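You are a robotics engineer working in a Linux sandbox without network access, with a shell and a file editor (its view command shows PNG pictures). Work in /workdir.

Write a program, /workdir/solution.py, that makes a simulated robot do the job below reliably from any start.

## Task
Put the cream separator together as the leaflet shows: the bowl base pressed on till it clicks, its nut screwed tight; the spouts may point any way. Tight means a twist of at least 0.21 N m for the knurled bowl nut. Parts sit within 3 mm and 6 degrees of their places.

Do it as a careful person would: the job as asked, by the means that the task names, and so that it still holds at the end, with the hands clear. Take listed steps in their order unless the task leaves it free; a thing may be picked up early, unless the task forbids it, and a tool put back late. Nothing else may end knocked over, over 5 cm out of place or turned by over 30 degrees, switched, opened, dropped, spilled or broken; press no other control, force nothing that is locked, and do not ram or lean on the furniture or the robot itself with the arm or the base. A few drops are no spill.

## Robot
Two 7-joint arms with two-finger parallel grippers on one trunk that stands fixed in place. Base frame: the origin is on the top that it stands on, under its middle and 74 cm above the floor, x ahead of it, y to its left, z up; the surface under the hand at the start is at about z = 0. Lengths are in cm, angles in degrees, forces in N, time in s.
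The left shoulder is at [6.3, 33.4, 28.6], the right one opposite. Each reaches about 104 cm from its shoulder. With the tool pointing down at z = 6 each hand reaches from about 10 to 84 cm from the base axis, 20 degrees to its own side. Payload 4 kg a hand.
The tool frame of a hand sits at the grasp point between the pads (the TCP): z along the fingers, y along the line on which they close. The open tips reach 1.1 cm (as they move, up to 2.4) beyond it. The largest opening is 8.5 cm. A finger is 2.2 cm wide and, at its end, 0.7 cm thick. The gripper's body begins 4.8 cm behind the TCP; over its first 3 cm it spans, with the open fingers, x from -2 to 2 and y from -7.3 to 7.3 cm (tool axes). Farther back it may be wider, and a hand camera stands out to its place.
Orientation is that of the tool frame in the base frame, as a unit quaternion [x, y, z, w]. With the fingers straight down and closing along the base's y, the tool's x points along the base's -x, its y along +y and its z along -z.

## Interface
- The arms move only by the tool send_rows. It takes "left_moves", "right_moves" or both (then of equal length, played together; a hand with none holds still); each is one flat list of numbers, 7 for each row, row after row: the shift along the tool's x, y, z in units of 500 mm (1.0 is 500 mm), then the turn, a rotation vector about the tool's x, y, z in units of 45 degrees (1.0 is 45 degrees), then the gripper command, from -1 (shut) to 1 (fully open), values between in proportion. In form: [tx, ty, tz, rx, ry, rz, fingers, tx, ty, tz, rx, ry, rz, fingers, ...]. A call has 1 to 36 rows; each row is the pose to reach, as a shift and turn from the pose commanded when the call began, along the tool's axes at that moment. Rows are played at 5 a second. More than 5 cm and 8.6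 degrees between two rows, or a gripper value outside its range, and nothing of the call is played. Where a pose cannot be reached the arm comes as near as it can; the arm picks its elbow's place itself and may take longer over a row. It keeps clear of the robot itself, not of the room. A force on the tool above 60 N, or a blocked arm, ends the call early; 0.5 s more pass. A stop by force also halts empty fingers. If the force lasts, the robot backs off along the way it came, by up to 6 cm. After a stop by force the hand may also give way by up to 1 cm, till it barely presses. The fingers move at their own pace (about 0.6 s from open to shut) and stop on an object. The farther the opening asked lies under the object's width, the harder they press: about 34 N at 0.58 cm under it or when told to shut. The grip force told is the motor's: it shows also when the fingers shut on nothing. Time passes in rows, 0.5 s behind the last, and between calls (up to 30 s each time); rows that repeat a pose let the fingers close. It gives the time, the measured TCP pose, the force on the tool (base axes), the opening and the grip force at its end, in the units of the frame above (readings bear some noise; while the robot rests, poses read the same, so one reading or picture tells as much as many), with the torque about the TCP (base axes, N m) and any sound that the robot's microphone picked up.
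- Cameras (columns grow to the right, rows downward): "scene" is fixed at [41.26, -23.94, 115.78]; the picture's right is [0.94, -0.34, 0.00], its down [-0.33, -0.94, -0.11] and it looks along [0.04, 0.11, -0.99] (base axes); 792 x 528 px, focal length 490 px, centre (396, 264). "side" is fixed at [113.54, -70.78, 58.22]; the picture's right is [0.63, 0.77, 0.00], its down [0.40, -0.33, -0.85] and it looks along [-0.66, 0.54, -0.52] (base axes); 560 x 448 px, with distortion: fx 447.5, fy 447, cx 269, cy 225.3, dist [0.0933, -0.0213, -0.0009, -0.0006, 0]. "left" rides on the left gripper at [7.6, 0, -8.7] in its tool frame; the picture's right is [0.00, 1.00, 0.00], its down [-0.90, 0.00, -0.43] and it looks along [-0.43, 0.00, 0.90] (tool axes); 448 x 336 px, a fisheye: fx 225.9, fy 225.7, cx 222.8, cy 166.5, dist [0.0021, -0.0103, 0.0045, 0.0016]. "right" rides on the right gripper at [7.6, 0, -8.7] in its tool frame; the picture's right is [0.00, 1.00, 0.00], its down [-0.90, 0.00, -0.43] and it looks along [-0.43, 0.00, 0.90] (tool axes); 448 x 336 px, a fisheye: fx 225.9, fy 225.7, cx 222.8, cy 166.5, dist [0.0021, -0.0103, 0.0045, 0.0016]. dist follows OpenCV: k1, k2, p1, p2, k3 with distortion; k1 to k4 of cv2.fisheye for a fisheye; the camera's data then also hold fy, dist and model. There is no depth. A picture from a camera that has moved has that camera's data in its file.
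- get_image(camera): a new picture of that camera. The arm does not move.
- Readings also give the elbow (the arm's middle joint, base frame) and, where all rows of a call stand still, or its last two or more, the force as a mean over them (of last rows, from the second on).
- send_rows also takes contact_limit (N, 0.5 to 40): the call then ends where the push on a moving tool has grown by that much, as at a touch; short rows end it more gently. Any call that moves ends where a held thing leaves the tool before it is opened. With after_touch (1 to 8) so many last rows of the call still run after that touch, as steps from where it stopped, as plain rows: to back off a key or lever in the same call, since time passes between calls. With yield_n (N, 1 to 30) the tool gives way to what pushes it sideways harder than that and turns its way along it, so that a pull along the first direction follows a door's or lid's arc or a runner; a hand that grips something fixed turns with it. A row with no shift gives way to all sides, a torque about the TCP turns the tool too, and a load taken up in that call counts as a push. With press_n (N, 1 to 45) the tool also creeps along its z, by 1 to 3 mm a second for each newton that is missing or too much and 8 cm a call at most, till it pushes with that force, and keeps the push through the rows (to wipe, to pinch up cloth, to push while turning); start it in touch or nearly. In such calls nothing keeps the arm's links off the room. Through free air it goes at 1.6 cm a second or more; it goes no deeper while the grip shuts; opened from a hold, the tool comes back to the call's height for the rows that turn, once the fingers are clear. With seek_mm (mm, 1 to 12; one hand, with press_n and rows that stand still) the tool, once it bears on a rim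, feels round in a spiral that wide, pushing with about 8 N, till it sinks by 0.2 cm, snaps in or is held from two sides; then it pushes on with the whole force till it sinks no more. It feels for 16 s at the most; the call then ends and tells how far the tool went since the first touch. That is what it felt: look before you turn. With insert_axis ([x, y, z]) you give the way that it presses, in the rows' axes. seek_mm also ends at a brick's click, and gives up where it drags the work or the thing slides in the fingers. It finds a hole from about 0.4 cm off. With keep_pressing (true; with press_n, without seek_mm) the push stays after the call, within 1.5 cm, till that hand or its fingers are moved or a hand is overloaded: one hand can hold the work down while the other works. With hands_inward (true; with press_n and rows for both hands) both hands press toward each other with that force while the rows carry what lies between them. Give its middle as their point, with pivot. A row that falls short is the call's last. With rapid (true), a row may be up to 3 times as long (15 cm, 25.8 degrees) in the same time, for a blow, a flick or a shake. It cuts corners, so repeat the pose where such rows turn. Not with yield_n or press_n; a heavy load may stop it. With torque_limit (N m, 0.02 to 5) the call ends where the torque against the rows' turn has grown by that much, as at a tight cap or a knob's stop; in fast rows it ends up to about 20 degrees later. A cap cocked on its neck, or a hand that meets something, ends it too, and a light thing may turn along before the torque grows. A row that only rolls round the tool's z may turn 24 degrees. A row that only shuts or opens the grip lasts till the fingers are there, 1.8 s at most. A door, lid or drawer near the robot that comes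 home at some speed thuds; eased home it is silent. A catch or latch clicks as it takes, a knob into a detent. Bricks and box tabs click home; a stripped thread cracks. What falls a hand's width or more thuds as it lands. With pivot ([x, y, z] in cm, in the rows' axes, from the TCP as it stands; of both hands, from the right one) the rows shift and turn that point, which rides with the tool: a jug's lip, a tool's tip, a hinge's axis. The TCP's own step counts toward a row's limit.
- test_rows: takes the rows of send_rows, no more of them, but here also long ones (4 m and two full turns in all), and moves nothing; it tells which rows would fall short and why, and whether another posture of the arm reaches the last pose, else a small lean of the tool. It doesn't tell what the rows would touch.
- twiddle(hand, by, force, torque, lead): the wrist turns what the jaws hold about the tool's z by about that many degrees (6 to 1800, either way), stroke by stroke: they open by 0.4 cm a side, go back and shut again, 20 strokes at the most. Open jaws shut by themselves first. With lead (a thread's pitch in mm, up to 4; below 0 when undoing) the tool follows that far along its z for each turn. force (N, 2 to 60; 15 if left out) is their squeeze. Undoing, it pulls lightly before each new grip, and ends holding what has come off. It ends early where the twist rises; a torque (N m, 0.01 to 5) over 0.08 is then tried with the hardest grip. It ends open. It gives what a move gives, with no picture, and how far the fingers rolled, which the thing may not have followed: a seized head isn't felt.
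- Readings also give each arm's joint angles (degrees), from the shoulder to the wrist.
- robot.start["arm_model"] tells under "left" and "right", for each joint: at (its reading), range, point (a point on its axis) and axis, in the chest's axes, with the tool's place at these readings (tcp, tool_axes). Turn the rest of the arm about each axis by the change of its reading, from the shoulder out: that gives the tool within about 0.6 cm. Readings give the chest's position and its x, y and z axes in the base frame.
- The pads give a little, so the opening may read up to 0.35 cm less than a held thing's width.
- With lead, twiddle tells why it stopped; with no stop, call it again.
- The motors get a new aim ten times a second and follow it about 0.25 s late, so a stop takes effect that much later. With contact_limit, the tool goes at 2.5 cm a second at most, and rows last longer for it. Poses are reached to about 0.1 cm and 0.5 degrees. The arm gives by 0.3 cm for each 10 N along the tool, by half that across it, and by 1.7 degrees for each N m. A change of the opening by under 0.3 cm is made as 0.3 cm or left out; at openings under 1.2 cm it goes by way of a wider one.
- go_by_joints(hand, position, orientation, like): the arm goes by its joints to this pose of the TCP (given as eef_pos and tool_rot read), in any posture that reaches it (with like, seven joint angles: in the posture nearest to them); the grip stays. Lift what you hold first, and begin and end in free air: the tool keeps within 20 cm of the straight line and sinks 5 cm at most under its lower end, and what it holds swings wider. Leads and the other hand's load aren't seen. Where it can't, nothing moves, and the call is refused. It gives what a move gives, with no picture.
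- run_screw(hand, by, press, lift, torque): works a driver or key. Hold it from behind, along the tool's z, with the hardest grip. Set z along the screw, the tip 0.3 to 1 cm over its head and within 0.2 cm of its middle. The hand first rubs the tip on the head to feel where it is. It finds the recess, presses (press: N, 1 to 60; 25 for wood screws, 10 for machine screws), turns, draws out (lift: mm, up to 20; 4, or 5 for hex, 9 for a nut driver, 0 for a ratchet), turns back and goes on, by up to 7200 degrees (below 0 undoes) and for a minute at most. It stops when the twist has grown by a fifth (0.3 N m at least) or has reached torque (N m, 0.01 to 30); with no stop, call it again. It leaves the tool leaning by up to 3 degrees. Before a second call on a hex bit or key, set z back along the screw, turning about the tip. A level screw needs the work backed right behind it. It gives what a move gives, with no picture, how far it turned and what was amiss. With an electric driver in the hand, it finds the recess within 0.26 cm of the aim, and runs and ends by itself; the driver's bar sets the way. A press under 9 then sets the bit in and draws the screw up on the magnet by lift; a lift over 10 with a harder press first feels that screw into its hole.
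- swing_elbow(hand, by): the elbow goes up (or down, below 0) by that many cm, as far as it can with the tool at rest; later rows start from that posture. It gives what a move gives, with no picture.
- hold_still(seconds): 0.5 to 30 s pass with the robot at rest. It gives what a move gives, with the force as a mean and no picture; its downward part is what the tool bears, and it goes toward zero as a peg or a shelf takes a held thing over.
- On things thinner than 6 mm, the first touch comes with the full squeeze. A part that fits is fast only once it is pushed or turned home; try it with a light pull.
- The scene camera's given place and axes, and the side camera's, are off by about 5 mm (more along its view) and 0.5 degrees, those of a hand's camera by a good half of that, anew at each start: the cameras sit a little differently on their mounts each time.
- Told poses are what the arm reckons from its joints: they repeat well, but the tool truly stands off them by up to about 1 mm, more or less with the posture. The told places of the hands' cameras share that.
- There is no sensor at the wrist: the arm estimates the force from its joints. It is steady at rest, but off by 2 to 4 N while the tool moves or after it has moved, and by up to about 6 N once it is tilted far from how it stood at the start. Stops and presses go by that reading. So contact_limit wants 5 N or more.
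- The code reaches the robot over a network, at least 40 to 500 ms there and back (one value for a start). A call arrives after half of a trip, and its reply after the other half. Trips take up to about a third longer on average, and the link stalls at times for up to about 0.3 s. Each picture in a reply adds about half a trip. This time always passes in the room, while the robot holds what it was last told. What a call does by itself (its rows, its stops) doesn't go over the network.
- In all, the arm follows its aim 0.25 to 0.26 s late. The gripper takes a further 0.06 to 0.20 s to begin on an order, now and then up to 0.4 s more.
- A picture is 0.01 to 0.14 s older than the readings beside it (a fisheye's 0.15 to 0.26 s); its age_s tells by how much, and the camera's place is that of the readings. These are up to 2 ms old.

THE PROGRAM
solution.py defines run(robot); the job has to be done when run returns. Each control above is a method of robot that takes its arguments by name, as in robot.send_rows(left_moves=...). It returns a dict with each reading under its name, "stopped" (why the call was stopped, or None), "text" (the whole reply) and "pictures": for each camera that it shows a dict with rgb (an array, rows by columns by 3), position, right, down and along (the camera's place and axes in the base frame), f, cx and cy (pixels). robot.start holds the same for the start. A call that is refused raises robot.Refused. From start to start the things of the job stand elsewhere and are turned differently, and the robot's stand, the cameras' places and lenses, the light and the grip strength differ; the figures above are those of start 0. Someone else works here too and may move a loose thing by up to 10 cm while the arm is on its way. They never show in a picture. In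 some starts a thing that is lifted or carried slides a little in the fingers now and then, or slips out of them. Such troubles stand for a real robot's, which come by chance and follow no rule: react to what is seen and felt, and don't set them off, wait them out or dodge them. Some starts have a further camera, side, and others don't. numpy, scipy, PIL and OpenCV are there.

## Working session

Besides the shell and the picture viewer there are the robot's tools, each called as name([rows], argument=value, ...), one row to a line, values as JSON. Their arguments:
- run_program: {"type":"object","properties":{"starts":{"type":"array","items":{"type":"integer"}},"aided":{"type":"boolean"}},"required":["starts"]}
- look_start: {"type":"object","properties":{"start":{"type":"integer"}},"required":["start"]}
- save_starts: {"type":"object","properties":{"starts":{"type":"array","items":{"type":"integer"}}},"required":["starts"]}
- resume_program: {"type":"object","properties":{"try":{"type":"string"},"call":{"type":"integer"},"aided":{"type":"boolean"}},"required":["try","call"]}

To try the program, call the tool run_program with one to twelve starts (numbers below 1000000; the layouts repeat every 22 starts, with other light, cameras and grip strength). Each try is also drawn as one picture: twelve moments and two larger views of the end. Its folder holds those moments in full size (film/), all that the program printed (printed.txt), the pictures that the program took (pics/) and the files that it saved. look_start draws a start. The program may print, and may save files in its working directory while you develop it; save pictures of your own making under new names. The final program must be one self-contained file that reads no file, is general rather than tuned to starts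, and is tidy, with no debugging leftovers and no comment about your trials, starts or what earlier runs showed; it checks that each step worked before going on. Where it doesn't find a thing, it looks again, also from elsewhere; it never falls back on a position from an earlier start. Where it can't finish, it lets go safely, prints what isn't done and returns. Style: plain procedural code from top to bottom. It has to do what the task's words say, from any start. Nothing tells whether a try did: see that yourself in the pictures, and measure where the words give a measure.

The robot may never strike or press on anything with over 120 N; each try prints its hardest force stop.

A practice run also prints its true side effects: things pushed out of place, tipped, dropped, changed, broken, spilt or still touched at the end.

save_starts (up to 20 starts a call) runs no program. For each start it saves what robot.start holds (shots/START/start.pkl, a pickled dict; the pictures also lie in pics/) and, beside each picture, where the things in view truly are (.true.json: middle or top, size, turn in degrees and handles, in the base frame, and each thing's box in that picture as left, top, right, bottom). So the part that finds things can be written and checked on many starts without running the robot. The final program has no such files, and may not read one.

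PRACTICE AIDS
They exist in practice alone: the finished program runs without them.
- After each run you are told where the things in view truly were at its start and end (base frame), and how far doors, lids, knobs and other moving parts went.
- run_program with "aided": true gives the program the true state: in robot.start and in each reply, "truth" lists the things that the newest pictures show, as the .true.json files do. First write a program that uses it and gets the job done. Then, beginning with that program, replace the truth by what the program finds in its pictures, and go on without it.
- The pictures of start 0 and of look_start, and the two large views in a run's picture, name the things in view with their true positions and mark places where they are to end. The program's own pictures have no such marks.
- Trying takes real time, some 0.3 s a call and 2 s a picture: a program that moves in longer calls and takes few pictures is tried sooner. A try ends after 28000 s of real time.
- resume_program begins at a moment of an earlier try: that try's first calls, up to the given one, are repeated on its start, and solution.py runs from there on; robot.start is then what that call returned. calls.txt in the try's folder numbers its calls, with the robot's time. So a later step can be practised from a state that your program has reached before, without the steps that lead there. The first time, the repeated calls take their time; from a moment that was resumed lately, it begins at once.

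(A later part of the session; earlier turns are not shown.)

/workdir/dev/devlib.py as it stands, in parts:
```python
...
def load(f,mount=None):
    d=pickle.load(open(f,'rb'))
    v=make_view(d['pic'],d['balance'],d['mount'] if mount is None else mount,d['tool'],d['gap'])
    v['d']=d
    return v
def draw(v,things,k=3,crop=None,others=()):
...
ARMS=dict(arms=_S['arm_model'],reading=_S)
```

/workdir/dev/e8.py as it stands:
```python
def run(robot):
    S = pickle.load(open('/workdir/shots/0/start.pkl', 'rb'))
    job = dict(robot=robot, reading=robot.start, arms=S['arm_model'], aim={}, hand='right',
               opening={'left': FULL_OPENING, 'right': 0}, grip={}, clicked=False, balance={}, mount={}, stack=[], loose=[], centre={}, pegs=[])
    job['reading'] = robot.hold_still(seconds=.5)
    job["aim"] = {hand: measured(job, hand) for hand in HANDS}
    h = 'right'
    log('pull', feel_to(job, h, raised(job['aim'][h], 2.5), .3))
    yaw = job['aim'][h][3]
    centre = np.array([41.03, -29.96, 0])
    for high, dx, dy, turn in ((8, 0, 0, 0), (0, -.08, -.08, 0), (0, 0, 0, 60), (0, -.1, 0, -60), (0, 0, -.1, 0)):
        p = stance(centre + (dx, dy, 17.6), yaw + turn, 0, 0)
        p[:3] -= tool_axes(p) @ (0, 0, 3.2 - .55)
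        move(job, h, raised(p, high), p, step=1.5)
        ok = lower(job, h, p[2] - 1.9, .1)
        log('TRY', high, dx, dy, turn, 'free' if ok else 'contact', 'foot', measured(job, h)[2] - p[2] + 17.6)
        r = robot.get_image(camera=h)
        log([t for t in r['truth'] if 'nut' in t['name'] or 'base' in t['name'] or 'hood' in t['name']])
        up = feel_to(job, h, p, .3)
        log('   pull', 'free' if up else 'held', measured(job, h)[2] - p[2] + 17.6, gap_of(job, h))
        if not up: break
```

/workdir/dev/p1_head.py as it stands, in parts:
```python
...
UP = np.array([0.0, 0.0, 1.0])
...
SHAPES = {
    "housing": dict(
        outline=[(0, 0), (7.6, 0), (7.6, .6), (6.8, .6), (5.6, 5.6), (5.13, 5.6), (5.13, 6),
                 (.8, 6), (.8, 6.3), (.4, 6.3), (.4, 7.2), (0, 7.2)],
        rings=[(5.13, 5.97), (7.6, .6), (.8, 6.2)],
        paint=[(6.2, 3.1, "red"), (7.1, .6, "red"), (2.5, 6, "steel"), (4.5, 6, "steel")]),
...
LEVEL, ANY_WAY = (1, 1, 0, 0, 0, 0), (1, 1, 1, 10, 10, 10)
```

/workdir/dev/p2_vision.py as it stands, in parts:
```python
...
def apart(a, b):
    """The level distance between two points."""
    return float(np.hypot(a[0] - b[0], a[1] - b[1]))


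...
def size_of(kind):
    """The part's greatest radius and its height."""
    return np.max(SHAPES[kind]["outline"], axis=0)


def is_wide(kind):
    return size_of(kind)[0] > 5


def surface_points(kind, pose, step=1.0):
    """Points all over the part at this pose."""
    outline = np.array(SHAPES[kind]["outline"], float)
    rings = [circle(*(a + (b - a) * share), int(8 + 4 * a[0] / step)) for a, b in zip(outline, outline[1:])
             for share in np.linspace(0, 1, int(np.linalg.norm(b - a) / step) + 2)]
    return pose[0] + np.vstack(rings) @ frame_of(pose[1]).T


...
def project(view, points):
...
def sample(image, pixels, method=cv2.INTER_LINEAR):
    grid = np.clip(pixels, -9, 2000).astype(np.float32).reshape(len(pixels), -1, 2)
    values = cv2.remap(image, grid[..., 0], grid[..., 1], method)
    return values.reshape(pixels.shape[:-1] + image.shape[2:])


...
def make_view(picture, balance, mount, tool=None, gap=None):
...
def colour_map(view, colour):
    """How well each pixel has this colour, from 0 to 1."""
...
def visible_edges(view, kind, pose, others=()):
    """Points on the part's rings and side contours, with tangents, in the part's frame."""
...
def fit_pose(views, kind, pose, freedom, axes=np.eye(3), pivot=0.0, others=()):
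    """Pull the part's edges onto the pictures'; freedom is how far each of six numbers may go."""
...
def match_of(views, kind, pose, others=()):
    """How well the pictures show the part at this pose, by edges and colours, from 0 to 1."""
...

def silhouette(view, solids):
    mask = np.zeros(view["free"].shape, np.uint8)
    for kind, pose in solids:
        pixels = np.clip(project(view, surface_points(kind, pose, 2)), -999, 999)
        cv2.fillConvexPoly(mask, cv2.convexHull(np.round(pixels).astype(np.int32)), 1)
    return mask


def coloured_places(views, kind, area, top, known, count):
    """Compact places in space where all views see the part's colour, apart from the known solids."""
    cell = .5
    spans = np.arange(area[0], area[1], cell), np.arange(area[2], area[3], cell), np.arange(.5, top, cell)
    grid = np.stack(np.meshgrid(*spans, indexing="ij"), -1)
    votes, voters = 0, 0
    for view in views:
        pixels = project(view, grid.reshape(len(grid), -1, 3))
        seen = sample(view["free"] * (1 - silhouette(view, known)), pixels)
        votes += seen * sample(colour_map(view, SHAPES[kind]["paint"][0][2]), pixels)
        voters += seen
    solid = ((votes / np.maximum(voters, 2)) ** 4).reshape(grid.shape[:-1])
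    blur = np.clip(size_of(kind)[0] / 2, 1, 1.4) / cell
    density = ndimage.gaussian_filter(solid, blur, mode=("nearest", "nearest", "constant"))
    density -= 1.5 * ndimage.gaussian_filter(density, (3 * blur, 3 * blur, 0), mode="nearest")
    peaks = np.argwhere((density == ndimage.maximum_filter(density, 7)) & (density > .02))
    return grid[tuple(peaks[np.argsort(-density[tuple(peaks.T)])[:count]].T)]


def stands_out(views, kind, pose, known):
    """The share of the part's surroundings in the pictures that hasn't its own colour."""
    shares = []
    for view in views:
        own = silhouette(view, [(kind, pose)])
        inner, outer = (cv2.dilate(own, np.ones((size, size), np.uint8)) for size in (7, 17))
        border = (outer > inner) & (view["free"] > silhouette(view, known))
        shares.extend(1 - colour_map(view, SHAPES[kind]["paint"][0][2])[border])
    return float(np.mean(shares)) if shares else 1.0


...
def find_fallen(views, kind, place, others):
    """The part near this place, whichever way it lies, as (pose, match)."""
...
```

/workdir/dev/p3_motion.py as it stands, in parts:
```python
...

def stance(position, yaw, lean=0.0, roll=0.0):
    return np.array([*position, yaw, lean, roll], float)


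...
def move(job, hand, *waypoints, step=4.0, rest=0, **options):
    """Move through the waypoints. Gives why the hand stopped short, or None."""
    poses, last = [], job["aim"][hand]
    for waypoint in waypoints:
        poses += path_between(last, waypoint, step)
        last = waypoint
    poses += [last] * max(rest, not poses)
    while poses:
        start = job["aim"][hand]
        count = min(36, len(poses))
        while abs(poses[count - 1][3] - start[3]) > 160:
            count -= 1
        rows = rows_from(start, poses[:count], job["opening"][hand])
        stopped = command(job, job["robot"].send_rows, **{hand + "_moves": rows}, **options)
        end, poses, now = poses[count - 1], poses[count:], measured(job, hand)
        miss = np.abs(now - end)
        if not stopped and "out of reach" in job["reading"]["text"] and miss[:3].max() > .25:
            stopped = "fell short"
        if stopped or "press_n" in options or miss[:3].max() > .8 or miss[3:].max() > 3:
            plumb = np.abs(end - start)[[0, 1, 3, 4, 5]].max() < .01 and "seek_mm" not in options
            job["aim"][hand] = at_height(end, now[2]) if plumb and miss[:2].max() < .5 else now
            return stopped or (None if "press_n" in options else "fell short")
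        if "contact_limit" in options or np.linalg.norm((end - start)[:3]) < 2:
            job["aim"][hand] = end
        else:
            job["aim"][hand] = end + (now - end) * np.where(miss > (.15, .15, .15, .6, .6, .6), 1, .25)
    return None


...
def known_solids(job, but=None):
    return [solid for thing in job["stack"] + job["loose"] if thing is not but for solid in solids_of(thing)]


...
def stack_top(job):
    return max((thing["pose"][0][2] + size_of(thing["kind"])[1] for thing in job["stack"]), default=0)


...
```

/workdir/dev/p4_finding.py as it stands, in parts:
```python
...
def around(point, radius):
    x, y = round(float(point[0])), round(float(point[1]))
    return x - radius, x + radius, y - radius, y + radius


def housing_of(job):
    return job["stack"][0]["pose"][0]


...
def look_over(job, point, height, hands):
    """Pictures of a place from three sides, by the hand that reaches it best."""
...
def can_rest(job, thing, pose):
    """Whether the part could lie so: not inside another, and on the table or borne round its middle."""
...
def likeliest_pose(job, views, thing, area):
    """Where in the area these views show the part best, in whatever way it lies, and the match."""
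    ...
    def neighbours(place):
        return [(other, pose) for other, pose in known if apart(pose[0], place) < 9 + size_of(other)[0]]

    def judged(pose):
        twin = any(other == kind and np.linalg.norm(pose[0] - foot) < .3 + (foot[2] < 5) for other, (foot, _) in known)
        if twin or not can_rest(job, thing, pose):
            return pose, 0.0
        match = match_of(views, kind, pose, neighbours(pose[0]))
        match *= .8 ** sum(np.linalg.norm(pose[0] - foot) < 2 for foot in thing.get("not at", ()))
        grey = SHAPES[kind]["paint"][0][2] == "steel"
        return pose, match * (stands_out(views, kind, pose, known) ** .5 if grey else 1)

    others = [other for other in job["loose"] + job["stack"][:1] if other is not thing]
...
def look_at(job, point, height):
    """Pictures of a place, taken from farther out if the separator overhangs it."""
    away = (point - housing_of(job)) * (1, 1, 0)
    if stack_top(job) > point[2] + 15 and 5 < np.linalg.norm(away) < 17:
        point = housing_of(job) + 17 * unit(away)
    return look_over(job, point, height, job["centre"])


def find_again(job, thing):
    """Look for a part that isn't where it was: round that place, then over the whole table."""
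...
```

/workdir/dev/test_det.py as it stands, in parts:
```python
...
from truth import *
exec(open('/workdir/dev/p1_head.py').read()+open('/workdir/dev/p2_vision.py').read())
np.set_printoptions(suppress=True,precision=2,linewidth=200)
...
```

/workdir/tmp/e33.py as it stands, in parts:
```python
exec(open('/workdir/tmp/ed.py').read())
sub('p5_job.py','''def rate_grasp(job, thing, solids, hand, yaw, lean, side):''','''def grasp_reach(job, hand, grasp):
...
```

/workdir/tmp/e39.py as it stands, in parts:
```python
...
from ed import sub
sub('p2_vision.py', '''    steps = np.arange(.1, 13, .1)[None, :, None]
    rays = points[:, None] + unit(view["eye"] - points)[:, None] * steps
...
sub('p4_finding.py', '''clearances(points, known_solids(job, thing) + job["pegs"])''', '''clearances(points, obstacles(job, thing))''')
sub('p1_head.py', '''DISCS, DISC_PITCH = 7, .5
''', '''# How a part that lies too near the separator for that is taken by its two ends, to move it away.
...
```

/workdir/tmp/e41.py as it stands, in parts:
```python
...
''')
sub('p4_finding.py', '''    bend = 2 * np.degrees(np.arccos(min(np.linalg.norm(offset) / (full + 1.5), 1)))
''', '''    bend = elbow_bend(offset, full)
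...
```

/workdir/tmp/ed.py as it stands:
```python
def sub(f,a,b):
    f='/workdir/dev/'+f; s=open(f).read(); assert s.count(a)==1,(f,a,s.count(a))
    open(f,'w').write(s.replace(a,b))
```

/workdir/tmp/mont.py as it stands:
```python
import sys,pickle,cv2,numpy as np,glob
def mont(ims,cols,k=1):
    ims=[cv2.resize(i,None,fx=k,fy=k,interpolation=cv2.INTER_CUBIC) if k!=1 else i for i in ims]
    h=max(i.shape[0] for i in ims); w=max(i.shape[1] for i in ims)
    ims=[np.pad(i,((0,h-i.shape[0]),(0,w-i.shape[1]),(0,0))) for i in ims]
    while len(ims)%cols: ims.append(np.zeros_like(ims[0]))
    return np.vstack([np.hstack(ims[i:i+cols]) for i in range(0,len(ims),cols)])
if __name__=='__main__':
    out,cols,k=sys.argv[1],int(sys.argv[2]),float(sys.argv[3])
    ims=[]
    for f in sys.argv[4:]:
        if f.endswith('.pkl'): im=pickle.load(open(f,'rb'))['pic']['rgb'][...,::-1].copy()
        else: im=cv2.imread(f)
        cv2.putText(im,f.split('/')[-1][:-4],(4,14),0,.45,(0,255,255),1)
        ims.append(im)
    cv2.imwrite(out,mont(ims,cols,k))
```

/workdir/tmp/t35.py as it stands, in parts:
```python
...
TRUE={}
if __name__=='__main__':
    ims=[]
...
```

View /workdir/tmp/m0.png

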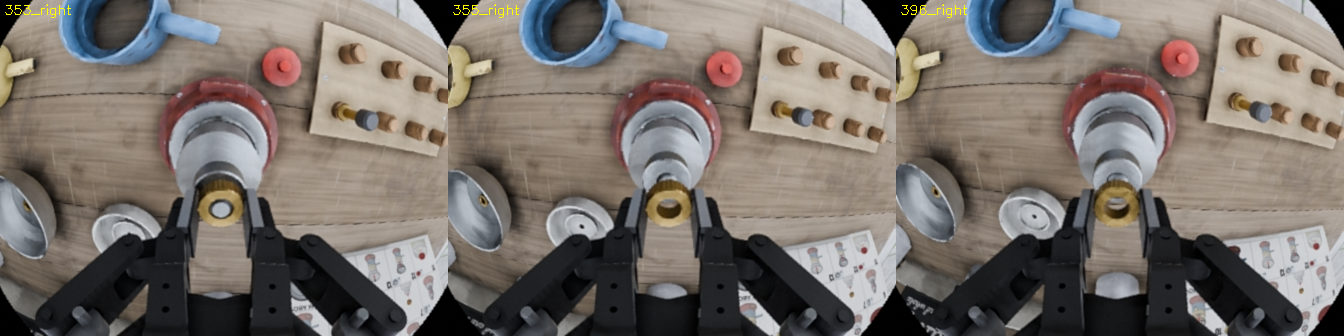

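```bash
cd /workdir; cp old/final_v2.py solution.py; cat runs/032_start167/log.txt | sed "s/array//g; s/ T \[[^]]*\]//; s/  */ /g" | cut -c1-420
```

```text
 #1 t=531.3 r [ 40.87 -30.03 20.73 5.8 4.27 -1.82] F [0.6, -0.7, -0.2] gap 2.81 32.7 J [-44 21 -64 115 27 55 -28] 
pull True
 #2 t=534.5 r [ 41.1 -29.92 20.19 5.96 0.34 -0.13] F [-1.1, 2.1, 0.1] gap 2.81 33.3 J [-41 25 -62 111 26 59 -26] 
 #3 t=539.2 r [ 40.99 -30.01 18.38 5.84 -0.11 0.01] F [-2.5, 1.0, 1.1] gap 2.76 32.8 J [-40 27 -61 113 28 57 -29] 
TRY 8 0 0 0 free foot 15.73
[{'name': 'bowl hood', 'centre': [41.0, -29.9, 11.6], 'size': [6.8, 6.6, 7.8], 'yaw': 176.0, 'tilt': 0, 'foot_top_z': [7.7, 15.5]}, {'name': 'bowl base', 'centre': [41.0, -30.0, 11.7], 'size': [7.6, 7.6, 10.4], 'yaw': 83.0, 'tilt': 0, 'foot_top_z': [6.5, 16.9]}, {'name': 'knurled bowl nut', 'centre': [41.0, -30.0, 16.3], 'size': [2.8, 2.8, 1.2], 'yaw': -77.0, 'tilt': 177, 'foot_top_z': [15.6, 17.0]}]
 #4 t=541.7 r [ 41.13 -29.96 20.2 5.84 0.11 -0.01] F [-0.4, 0.8, -0.1] gap 2.76 32.8 J [-42 25 -63 111 26 60 -27] 
 pull free 17.55 2.76
 #5 t=542.5 r [ 41.06 -30.08 20.18 5.84 0.11 -0.01] F [-1.8, 0.6, -0.6] gap 2.76 32.9 J [-42 25 -63 111 26 59 -27] 
 #6 t=547.2 r [ 40.96 -30.08 18.3 5.84 0.11 -0.01] F [-1.4, -0.1, -0.5] gap 2.76 32.9 J [-40 27 -61 113 28 56 -29] 
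TRY 0 -0.08 -0.08 0 free foot 15.650000000000002
[{'name': 'bowl hood', 'centre': [41.0, -29.9, 11.6], 'size': [6.8, 6.6, 7.8], 'yaw': 176.0, 'tilt': 0, 'foot_top_z': [7.7, 15.5]}, {'name': 'bowl base', 'centre': [41.0, -30.0, 11.7], 'size': [7.6, 7.6, 10.4], 'yaw': 83.0, 'tilt': 0, 'foot_top_z': [6.5, 16.9]}, {'name': 'knurled bowl nut', 'centre': [41.0, -30.1, 16.3], 'size': [2.8, 2.8, 1.2], 'yaw': -77.0, 'tilt': 177, 'foot_top_z': [15.6, 17.0]}]
 #7 t=549.6 r [ 41.02 -30.03 20.26 5.84 0.11 -0.01] F [-1.8, 2.6, 0.7] gap 2.76 32.5 J [-42 25 -62 111 26 59 -27] 
 pull free 17.610000000000003 2.76
 #8 t=552.1 r [ 41.07 -29.97 20.26 65.6 0.03 0.25] F [0.6, 1.1, 0.3] gap 2.76 32.7 J [-48 36 -79 111 38 67 19] 
 #9 t=556.7 r [ 40.99 -30.03 18.39 65.5 -0.06 -0.1 ] F [-1.6, -1.0, 1.8] gap 2.76 32.9 J [-46 36 -77 113 40 64 18] 
TRY 0 0 0 60 free foot 15.740000000000002
[{'name': 'bowl hood', 'centre': [41.0, -29.9, 11.6], 'size': [6.8, 6.6, 7.8], 'yaw': 176.0, 'tilt': 0, 'foot_top_z': [7.7, 15.5]}, {'name': 'bowl base', 'centre': [41.0, -30.0, 11.7], 'size': [7.6, 7.6, 10.4], 'yaw': 83.0, 'tilt': 0, 'foot_top_z': [6.5, 16.9]}, {'name': 'knurled bowl nut', 'centre': [41.0, -30.0, 16.3], 'size': [2.8, 2.8, 1.2], 'yaw': -17.0, 'tilt': 177, 'foot_top_z': [15.6, 17.0]}]
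 #10 t=559.2 r [ 41.1 -29.92 20.24 65.5 0.1 -0.06] F [1.2, 0.8, -1.5] gap 2.76 32.8 J [-48 36 -80 111 39 67 19] 
 pull free 17.59 2.76
 #11 t=563.1 r [ 40.97 -29.94 20.29 -54.1 -0.21 0.15] F [-0.9, 0.7, -0.7] gap 2.76 32.3 J [-32 19 -46 111 16 56 -76] 
 #12 t=567.7 r [ 40.97 -29.97 18.33 -54.62 -0.21 0.15] F [0.3, 1.7, 0.2] gap 2.76 32.9 J [-30 21 -45 113 18 53 -78] 
TRY 0 -0.1 0 -60 free foot 15.68
[{'name': 'bowl hood', 'centre': [41.0, -29.9, 11.6], 'size': [6.8, 6.6, 7.8], 'yaw': 176.0, 'tilt': 0, 'foot_top_z': [7.7, 15.5]}, {'name': 'bowl base', 'centre': [41.0, -30.0, 11.7], 'size': [7.6, 7.6, 10.4], 'yaw': 83.0, 'tilt': 0, 'foot_top_z': [6.5, 16.9]}, {'name': 'knurled bowl nut', 'centre': [41.0, -30.0, 16.3], 'size': [2.8, 2.8, 1.2], 'yaw': -137.0, 'tilt': 177, 'foot_top_z': [15.6, 17.0]}]
 #13 t=570.2 r [ 41.02 -29.97 20.27 -54.62 -0.21 0.15] F [-0.1, 0.9, -1.2] gap 2.76 32.7 J [-31 19 -46 111 16 56 -76] 
 pull free 17.62 2.76
 #14 t=572.6 r [ 41.1 -30.04 20.2 5.5 0.01 0.11] F [0.0, 2.2, -1.4] gap 2.76 32.9 J [-42 25 -62 111 26 59 -27] 
 #15 t=577.3 r [ 41. -30.01 18.32 5.62 -0.22 0.13] F [-1.9, -0.7, -0.2] gap 2.76 32.5 J [-40 27 -60 113 28 57 -29] 
TRY 0 0 -0.1 0 free foot 15.670000000000002
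[{'name': 'bowl hood', 'centre': [41.0, -29.9, 11.6], 'size': [6.8, 6.6, 7.8], 'yaw': 176.0, 'tilt': 0, 'foot_top_z': [7.7, 15.5]}, {'name': 'bowl base', 'centre': [41.0, -30.0, 11.7], 'size': [7.6, 7.6, 10.4], 'yaw': 83.0, 'tilt': 0, 'foot_top_z': [6.5, 16.9]}, {'name': 'knurled bowl nut', 'centre': [41.0, -30.0, 16.3], 'size': [2.8, 2.8, 1.2], 'yaw': -77.0, 'tilt': 177, 'foot_top_z': [15.6, 17.0]}]
 #16 t=579.8 r [ 41.1 -30.04 20.23 5.5 0.01 0.11] F [-0.3, 0.8, -0.3] gap 2.76 33.6 J [-41 25 -62 111 26 59 -26] 
 pull free 17.580000000000002 2.76
```

```bash
cd /workdir; cat dev/devlib.py; cat tmp/t13.py; cd runs/028_start167/pics; python3 /workdir/tmp/mont.py /workdir/tmp/m0.png 4 .8 315_right.png 317_right.png 319_right.png 324_right.png 328_right.png 330_right.png 332_right.png 335_right.png; ls /workdir/runs/029_start163/ | grep "float" | tr '\n' ' '; grep -n "^29[0-9]\|^28[0-9]\|^27[0-9]\|^30[0-9]" ../calls.txt | cut -d: -f2 | tr '\n' ';' | sed 's/ s / /g; s/send_rows/rows/g; s/get_image/img/g'
```

```text
import sys,pickle,glob,os,time
sys.path.insert(0,'/workdir/tmp')
_src=''.join(open('/workdir/dev/'+f).read() for f in sorted(os.listdir('/workdir/dev')) if f[0]=='p' and f[1].isdigit() and f.endswith('.py'))
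exec(compile(_src,'parts','exec'))
from mont import mont
np.set_printoptions(suppress=True, precision=2, linewidth=220)
def load(f,mount=None):
    d=pickle.load(open(f,'rb'))
    v=make_view(d['pic'],d['balance'],d['mount'] if mount is None else mount,d['tool'],d['gap'])
    v['d']=d
    return v
def draw(v,things,k=3,crop=None,others=()):
    im=cv2.resize(v['d']['pic']['rgb'][...,::-1],None,fx=k,fy=k,interpolation=cv2.INTER_CUBIC)
    cols=[(0,255,0),(255,0,255),(0,255,255),(255,255,0)]
    for n,(kind,pose) in enumerate(things):
        pts,_=visible_edges(v,kind,pose,others)
        if len(pts)==0: continue
        for p in project(v,pose[0]+pts@frame_of(pose[1]).T):
            cv2.circle(im,(int((p[0]+.5)*k*4-2),int((p[1]+.5)*k*4-2)),4,cols[n%4],-1,cv2.LINE_AA,2)
    if crop is not None:
        c=((project(v,crop[0])+.5)*k).astype(int); r=int(crop[1]*k)
        im=np.pad(im,((r,r),(r,r),(0,0)))[max(c[1],0):c[1]+2*r,max(c[0],0):c[0]+2*r]
    return im

NAMES={'distributor':'bowl distributor','disc':'bowl disc','necked disc':'necked disc','hood':'bowl hood','skim spout':'skim milk spout','cream spout':'cream spout','float chamber':'float chamber','float':'milk float','tank':'milk tank','tap plug':'tap plug'}
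KINDS={k.replace(' ',''):k for k in PARTS}
def true_entry(d,kind,near):
    ts=[t for t in (d['truth'] or []) if t['name']==NAMES.get(kind)]
    return min(ts,key=lambda t:np.linalg.norm(np.array(t['centre'])-near),default=None)
_S=pickle.load(open('/workdir/shots/0/start.pkl','rb'))
ARMS=dict(arms=_S['arm_model'],reading=_S)
exec(open('/workdir/dev/devlib.py').read())
# re-run likeliest_pose on the logged triples of views
import re
def log(*a): print('   ',' '.join(map(str,a)).replace('array','')[:260])
r=sys.argv[1]; first=int(sys.argv[2]) if len(sys.argv)>2 else 0; last=int(sys.argv[3]) if len(sys.argv)>3 else 9999
n=0
for l in open(r+'/log.txt').read().split('\n'):
    if l.startswith('  #'): n=int(l.split()[0][1:])
    m=re.match(r'likeliest (.*?) \[',l)
    if m and first<=n<=last:
        kind=m.group(1)
        fs=[f for f in sorted(glob.glob(r+'/v*_*t_*.pkl'),key=lambda f:int(f.split('/v')[1].split('_')[0])) if int(f.split('/v')[1].split('_')[0])<=n+1][-3:]
        vs=[load(f) for f in fs]; d=vs[-1]['d']
        job=dict(ARMS,stack=d['stack'],loose=d['loose'],centre=d['centre'],pegs=d['pegs'],hand=fs[-1].split('_')[-2])
        mine=[t for t in job['loose'] if t['kind']==kind]; thing=max(mine,key=lambda t:bool(t.get('dropped')))
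        point=np.mean([v['tool'][0] for v in vs],0); point+=3*vs[0]['tool'][1][:,0]
        print(n,kind,'at',point,'was',l[10+len(kind):].replace('array','')[:70])
        t0=time.time(); likeliest_pose(job,vs,thing,around(point,20 if point[2]<28 else 30)); print('    %.0f s'%(time.time()-t0))
v388_right_floatchamber.pkl v390_right_floatchamber.pkl v395_right_floatchamber.pkl v398_right_floatchamber.pkl v406_right_floatchamber.pkl v408_right_float.pkl v410_right_float.pkl v415_right_float.pkl v418_right_float.pkl v427_right_float.pkl 270 471.3 rows;271 473.8 rows;272 476.4 rows;273 479.0 rows;274 480.4 rows;275 481.8 rows;276 482.9 rows;277 483.9 rows;278 484.1 img;279 487.5 rows;280 487.6 img;281 489.2 rows;282 489.3 img;283 490.3 rows;284 491.1 rows;285 493.4 rows;286 494.8 rows;287 495.0 img;288 496.5 rows;289 498.0 rows;290 500.0 rows;291 500.2 img;292 501.9 rows;293 502.1 img;294 503.9 rows;295 504.0 img;296 508.2 rows;297 508.4 img;298 510.6 rows;299 510.8 img;300 511.8 rows;301 512.8 rows;302 515.1 rows;303 516.5 rows;304 516.6 img;305 518.2 rows;306 521.3 rows;307 521.4 img;308 523.1 rows;309 524.0 rows;
```

View /workdir/tmp/m0.png

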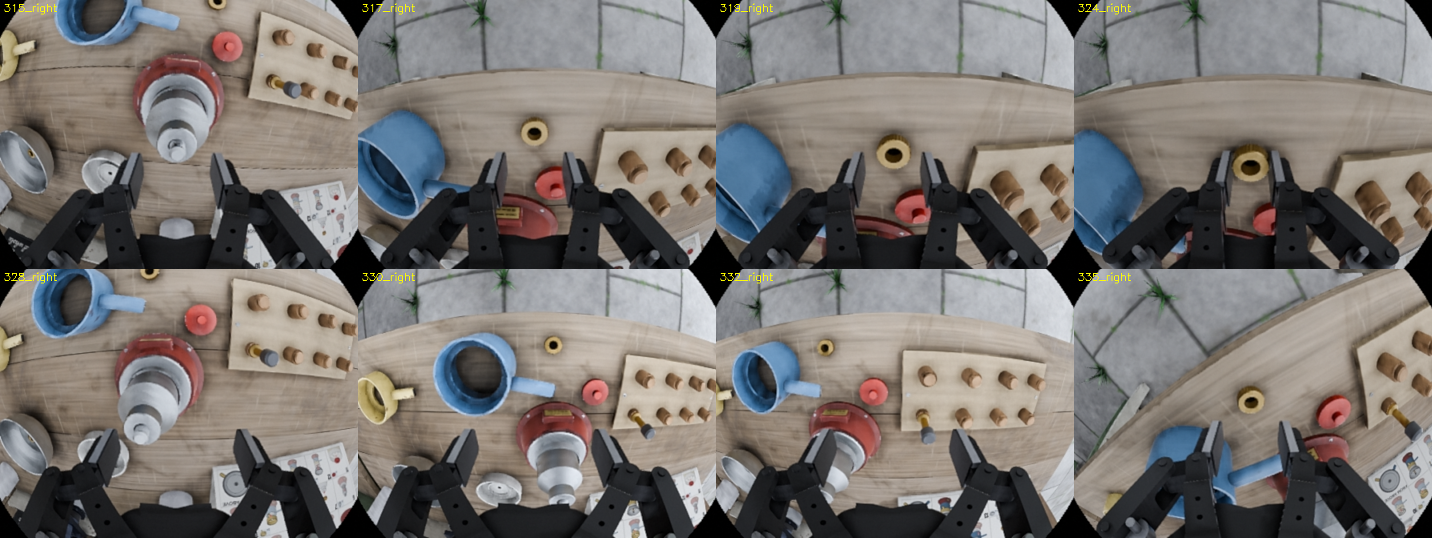

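```bash
cd /workdir; cat > tmp/t40.py <<'E'
exec(open('/workdir/dev/devlib.py').read())
import json
def log(*a): print('   ',' '.join(map(str,a)).replace('array','')[:330])
D=pickle.load(open('/workdir/runs/029_start163/v418_right_float.pkl','rb'))
p=D['pic']; C=np.column_stack([p['right'],p['down'],p['along']]); Rt=D['tool'][1].T@C; tt=(np.array(p['position'])-D['tool'][0])@D['tool'][1]
def ld(n,gap=8.5):
    b='/workdir/runs/028_start163/pics/%d_right'%n
    pic=json.load(open(b+'.json')); pic['rgb']=cv2.imread(b+'.png')[...,::-1].copy()
    C=np.column_stack([pic['right'],pic['down'],pic['along']]); R=C@Rt.T; t=np.array(pic['position'])-R@tt
    v=make_view(pic,D['balance'],D['mount'],(t,R),gap); v['d']=dict(pic=pic); return v
job=dict(ARMS,stack=D['stack'],loose=D['loose'],centre=D['centre'],pegs=D['pegs'],hand='right')
thing=[t for t in job['loose'] if t['kind']=='float'][0]
thing['pose']=(housing_of(job)+17.5*UP,UP)
TRUE=(np.array([45.45,-12.9,18.1]),UP)
if __name__=='__main__':
  for ns in ((438,440,442),(456,458,460),(462,464,466),(468,471,473)):
    vs=[ld(n) for n in ns]
    t0=time.time(); r=likeliest_pose(job,vs,thing,around(thing['pose'][0],20)); print(ns,'%.0f s'%(time.time()-t0))
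    known=known_solids(job,thing); nb=[(o,p) for o,p in known if apart(p[0],TRUE[0])<9+size_of(o)[0]]
    q=TRUE
    for _ in range(3): q=fit_pose(vs,'float',q,ANY_WAY,pivot=1,others=nb)
    print(' true fit',q,match_of(vs,'float',q,nb),can_rest(job,thing,q))
    if ns[0]==438: cv2.imwrite('/workdir/tmp/m0.png',mont([draw(v,[('float',q),('float',r[0])],3,(TRUE[0],70),nb) for v in vs],3))
E
python3 tmp/t40.py
```

```text
    likeliest float [(([ 41.15, -29.66,   0.11]), ([-0.08, -0.02,  1.  ]), 0.22), (([ 43.14, -13.54,  17.5 ]), ([0., 0., 1.]), 0.0), (([ 45.46, -12.52,  20.41]), ([-0.58, -0.17, -0.8 ]), 0.0)]
(438, 440, 442) 9 s
 true fit (array([ 45.37, -12.86,  17.84]), array([0.01, 0.05, 1.  ])) 0.46229065036684225 True
    likeliest float [(([ 43.57, -13.52,  19.1 ]), ([ 0.91, -0.08,  0.4 ]), 0.43), (([ 37.9 , -30.26,   0.55]), ([0.08, 0.05, 1.  ]), 0.17), (([ 43.14, -13.54,  17.5 ]), ([0., 0., 1.]), 0.0)]
(456, 458, 460) 8 s
 true fit (array([ 45.42, -12.98,  18.07]), array([0.03, 0.01, 1.  ])) 0.7833162530892274 True
    likeliest float [(([ 45.7 , -13.  ,  19.44]), ([-0.79, -0.13, -0.59]), 0.48), (([ 43.14, -13.54,  17.5 ]), ([0., 0., 1.]), 0.0), (([ 45.47, -12.93,  19.46]), ([-0.  , -0.03, -1.  ]), 0.0)]
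(462, 464, 466) 8 s
 true fit (array([ 45.48, -12.96,  18.03]), array([-0.01,  0.01,  1.  ])) 0.7878522871693552 True
    likeliest float [(([ 44.55, -14.05,  18.79]), ([0.43, 0.49, 0.76]), 0.52), (([ 43.14, -13.54,  17.5 ]), ([0., 0., 1.]), 0.0), (([ 44.98, -13.24,  18.25]), ([-0.04, -0.56, -0.83]), 0.0)]
(468, 471, 473) 7 s
 true fit (array([ 45.45, -12.98,  18.04]), array([-0.01,  0.01,  1.  ])) 0.7668182118349429 True
```

View /workdir/tmp/m0.png

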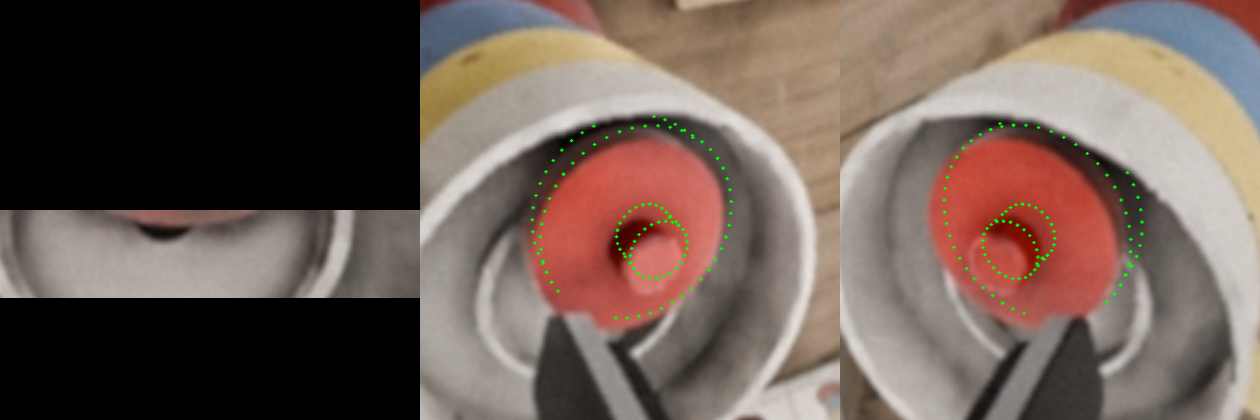

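```bash
cd /workdir; cp -r dev old/dev_ctx9; cat tmp/ed.py; cat > tmp/e42.py <<'E'
exec(open('/workdir/tmp/ed.py').read())
sub('p1_head.py','''def is_wide(kind):
''','''def colour_of(kind):
    return SHAPES[kind]["paint"][0][2] if "paint" in SHAPES[kind] else None


def is_wide(kind):
''') if 'def is_wide' in open('/workdir/dev/p1_head.py').read() else sub('p2_vision.py','''def is_wide(kind):
''','''def colour_of(kind):
    return SHAPES[kind]["paint"][0][2] if "paint" in SHAPES[kind] else None


def is_wide(kind):
''')
sub('p2_vision.py','''def silhouette(view, solids):
    mask = np.zeros(view["free"].shape, np.uint8)
    for kind, pose in solids:
        pixels = np.clip(project(view, surface_points(kind, pose, 2)), -999, 999)
        cv2.fillConvexPoly(mask, cv2.convexHull(np.round(pixels).astype(np.int32)), 1)
    return mask
''','''def silhouette(view, solids, colour=None):
    """Where the picture shows these solids; with a colour, where the nearest of them has it."""
    mask = np.zeros(view["free"].shape, np.uint8)
    for kind, pose in sorted(solids, key=lambda solid: -np.linalg.norm(solid[1][0] - view["eye"])):
        pixels = np.clip(project(view, surface_points(kind, pose, 2)), -999, 999)
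        cv2.fillConvexPoly(mask, cv2.convexHull(np.round(pixels).astype(np.int32)),
                           int(colour in (None, colour_of(kind))))
    return mask
''')
sub('p2_vision.py','''        seen = sample(view["free"] * (1 - silhouette(view, known)), pixels)
        votes += seen * sample(colour_map(view, SHAPES[kind]["paint"][0][2]), pixels)
''','''        tint, telling = colour_map(view, colour_of(kind)), 1 - silhouette(view, known)
        if colour_of(kind) != "steel":
            telling = telling + tint * silhouette(view, known, "steel")
        seen = sample(view["free"] * telling, pixels)
        votes += seen * sample(tint, pixels)
''')
sub('p2_vision.py','''colour_map(view, SHAPES[kind]["paint"][0][2])[border]''','''colour_map(view, colour_of(kind))[border]''')
sub('p4_finding.py','''        grey = SHAPES[kind]["paint"][0][2] == "steel"
        return pose, match * (stands_out(views, kind, pose, known) ** .5 if grey else 1)
''','''        match *= min(sum(len(visible_edges(view, kind, pose, near)[0]) for view in views) / 70, 1)
        return pose, match * (stands_out(views, kind, pose, known) ** .5 if colour_of(kind) == "steel" else 1)
''')
sub('p4_finding.py','''        match = match_of(views, kind, pose, neighbours(pose[0]))
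''','''        near = neighbours(pose[0])
        match = match_of(views, kind, pose, near)
''')
sub('p4_finding.py','''    return look_over(job, point, height, job["centre"])


def find_again''','''    return look_over(job, point, max(height, point[2] + 13), job["centre"])


def find_again''')
E
python3 tmp/e42.py; python3 tmp/t40.py
```

```text
def sub(f,a,b):
    f='/workdir/dev/'+f; s=open(f).read(); assert s.count(a)==1,(f,a,s.count(a))
    open(f,'w').write(s.replace(a,b))
    likeliest float [(([ 41.15, -29.66,   0.11]), ([-0.08, -0.02,  1.  ]), 0.22), (([ 43.14, -13.54,  17.5 ]), ([0., 0., 1.]), 0.0), (([ 45.08, -12.64,  19.51]), ([-0.01, -0.01, -1.  ]), 0.0)]
(438, 440, 442) 44 s
 true fit (array([ 45.37, -12.86,  17.84]), array([0.01, 0.05, 1.  ])) 0.46229065036684225 True
    likeliest float [(([ 43.57, -13.52,  19.1 ]), ([ 0.91, -0.08,  0.4 ]), 0.43), (([ 37.9 , -30.26,   0.55]), ([0.08, 0.05, 1.  ]), 0.17), (([34.63, -8.86,  2.65]), ([ 0.42, -0.33, -0.85]), 0.02)]
(456, 458, 460) 43 s
 true fit (array([ 45.42, -12.98,  18.07]), array([0.03, 0.01, 1.  ])) 0.7833162530892274 True
    likeliest float [(([ 45.48, -12.96,  18.03]), ([-0.01,  0.01,  1.  ]), 0.79), (([ 43.14, -13.54,  17.5 ]), ([0., 0., 1.]), 0.0)]
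(462, 464, 466) 4 s
 true fit (array([ 45.48, -12.96,  18.03]), array([-0.01,  0.01,  1.  ])) 0.7878522871693552 True
    likeliest float [(([ 44.55, -14.05,  18.79]), ([0.43, 0.49, 0.76]), 0.52), (([33.78, -9.25,  2.68]), ([-0.04, -0.17, -0.98]), 0.03), (([ 43.14, -13.54,  17.5 ]), ([0., 0., 1.]), 0.0)]
(468, 471, 473) 39 s
 true fit (array([ 45.45, -12.98,  18.04]), array([-0.01,  0.01,  1.  ])) 0.7668182118349429 True
```

```bash
cd /workdir; cat > tmp/t41.py <<'E'
__name__='x'
exec(open('/workdir/tmp/t40.py').read())
ims=[]
for ns in ((438,440,442),(456,458,460),(462,464,466),(468,471,473)):
    vs=[ld(n) for n in ns]; known=known_solids(job,thing)
    t0=time.time(); pl=coloured_places(vs,'float',around(thing['pose'][0],20),max(9,stack_top(job)+3),known,7); print(ns,pl.tolist(),'%.1f s'%(time.time()-t0))
    for v in vs:
        im=v['d']['pic']['rgb'][...,::-1].copy()
        tint=colour_map(v,'red'); st=silhouette(v,known,'steel'); al=silhouette(v,known)
        im[...,1]=np.where(tint*st>.5,255,im[...,1]); im[...,0]=np.where((al>0)&(st==0),255,im[...,0]); ims.append(im)
    nb=[(o,p) for o,p in known if apart(p[0],TRUE[0])<9+size_of(o)[0]]
    t0=time.time(); print('  from true place',find_fallen(vs,'float',TRUE[0]+UP,nb),'%.1f s'%(time.time()-t0))
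cv2.imwrite('/workdir/tmp/m0.png',mont(ims,3,.75))
E
python3 tmp/t41.py; uptime
```

```text
(438, 440, 442) [[45.0, -12.5, 18.0], [37.0, -9.5, 2.5], [38.0, -8.5, 4.5], [39.0, -8.0, 8.0], [44.0, -21.0, 2.5]] 0.2 s
  from true place ((array([ 45.08, -12.64,  19.51]), array([-0.01, -0.01, -1.  ])), 0.8221427602604625) 3.8 s
(456, 458, 460) [[45.0, -13.5, 16.5], [50.0, -15.5, 2.5], [46.0, -10.0, 3.5], [36.5, -8.5, 7.5], [42.0, -21.0, 3.5]] 0.2 s
  from true place ((array([ 45.45, -12.96,  19.48]), array([-0.01, -0.02, -1.  ])), 0.7987140693438722) 4.2 s
(462, 464, 466) [[45.5, -13.0, 18.5], [38.0, -8.5, 2.5], [50.0, -13.5, 4.0], [45.5, -20.5, 5.0]] 0.2 s
  from true place ((array([ 45.48, -12.96,  18.03]), array([-0.01,  0.01,  1.  ])), 0.7879800864909398) 3.9 s
(468, 471, 473) [[45.0, -13.5, 16.0], [45.5, -8.0, 4.0], [49.5, -15.0, 3.5], [35.0, -8.0, 6.5], [43.5, -22.5, 8.5]] 0.2 s
  from true place ((array([ 45.45, -12.95,  19.5 ]), array([ 0.  , -0.02, -1.  ])), 0.801240788544599) 3.9 s
 01:37:02 up 16:19,  0 users,  load average: 0.84, 0.49, 0.20
```

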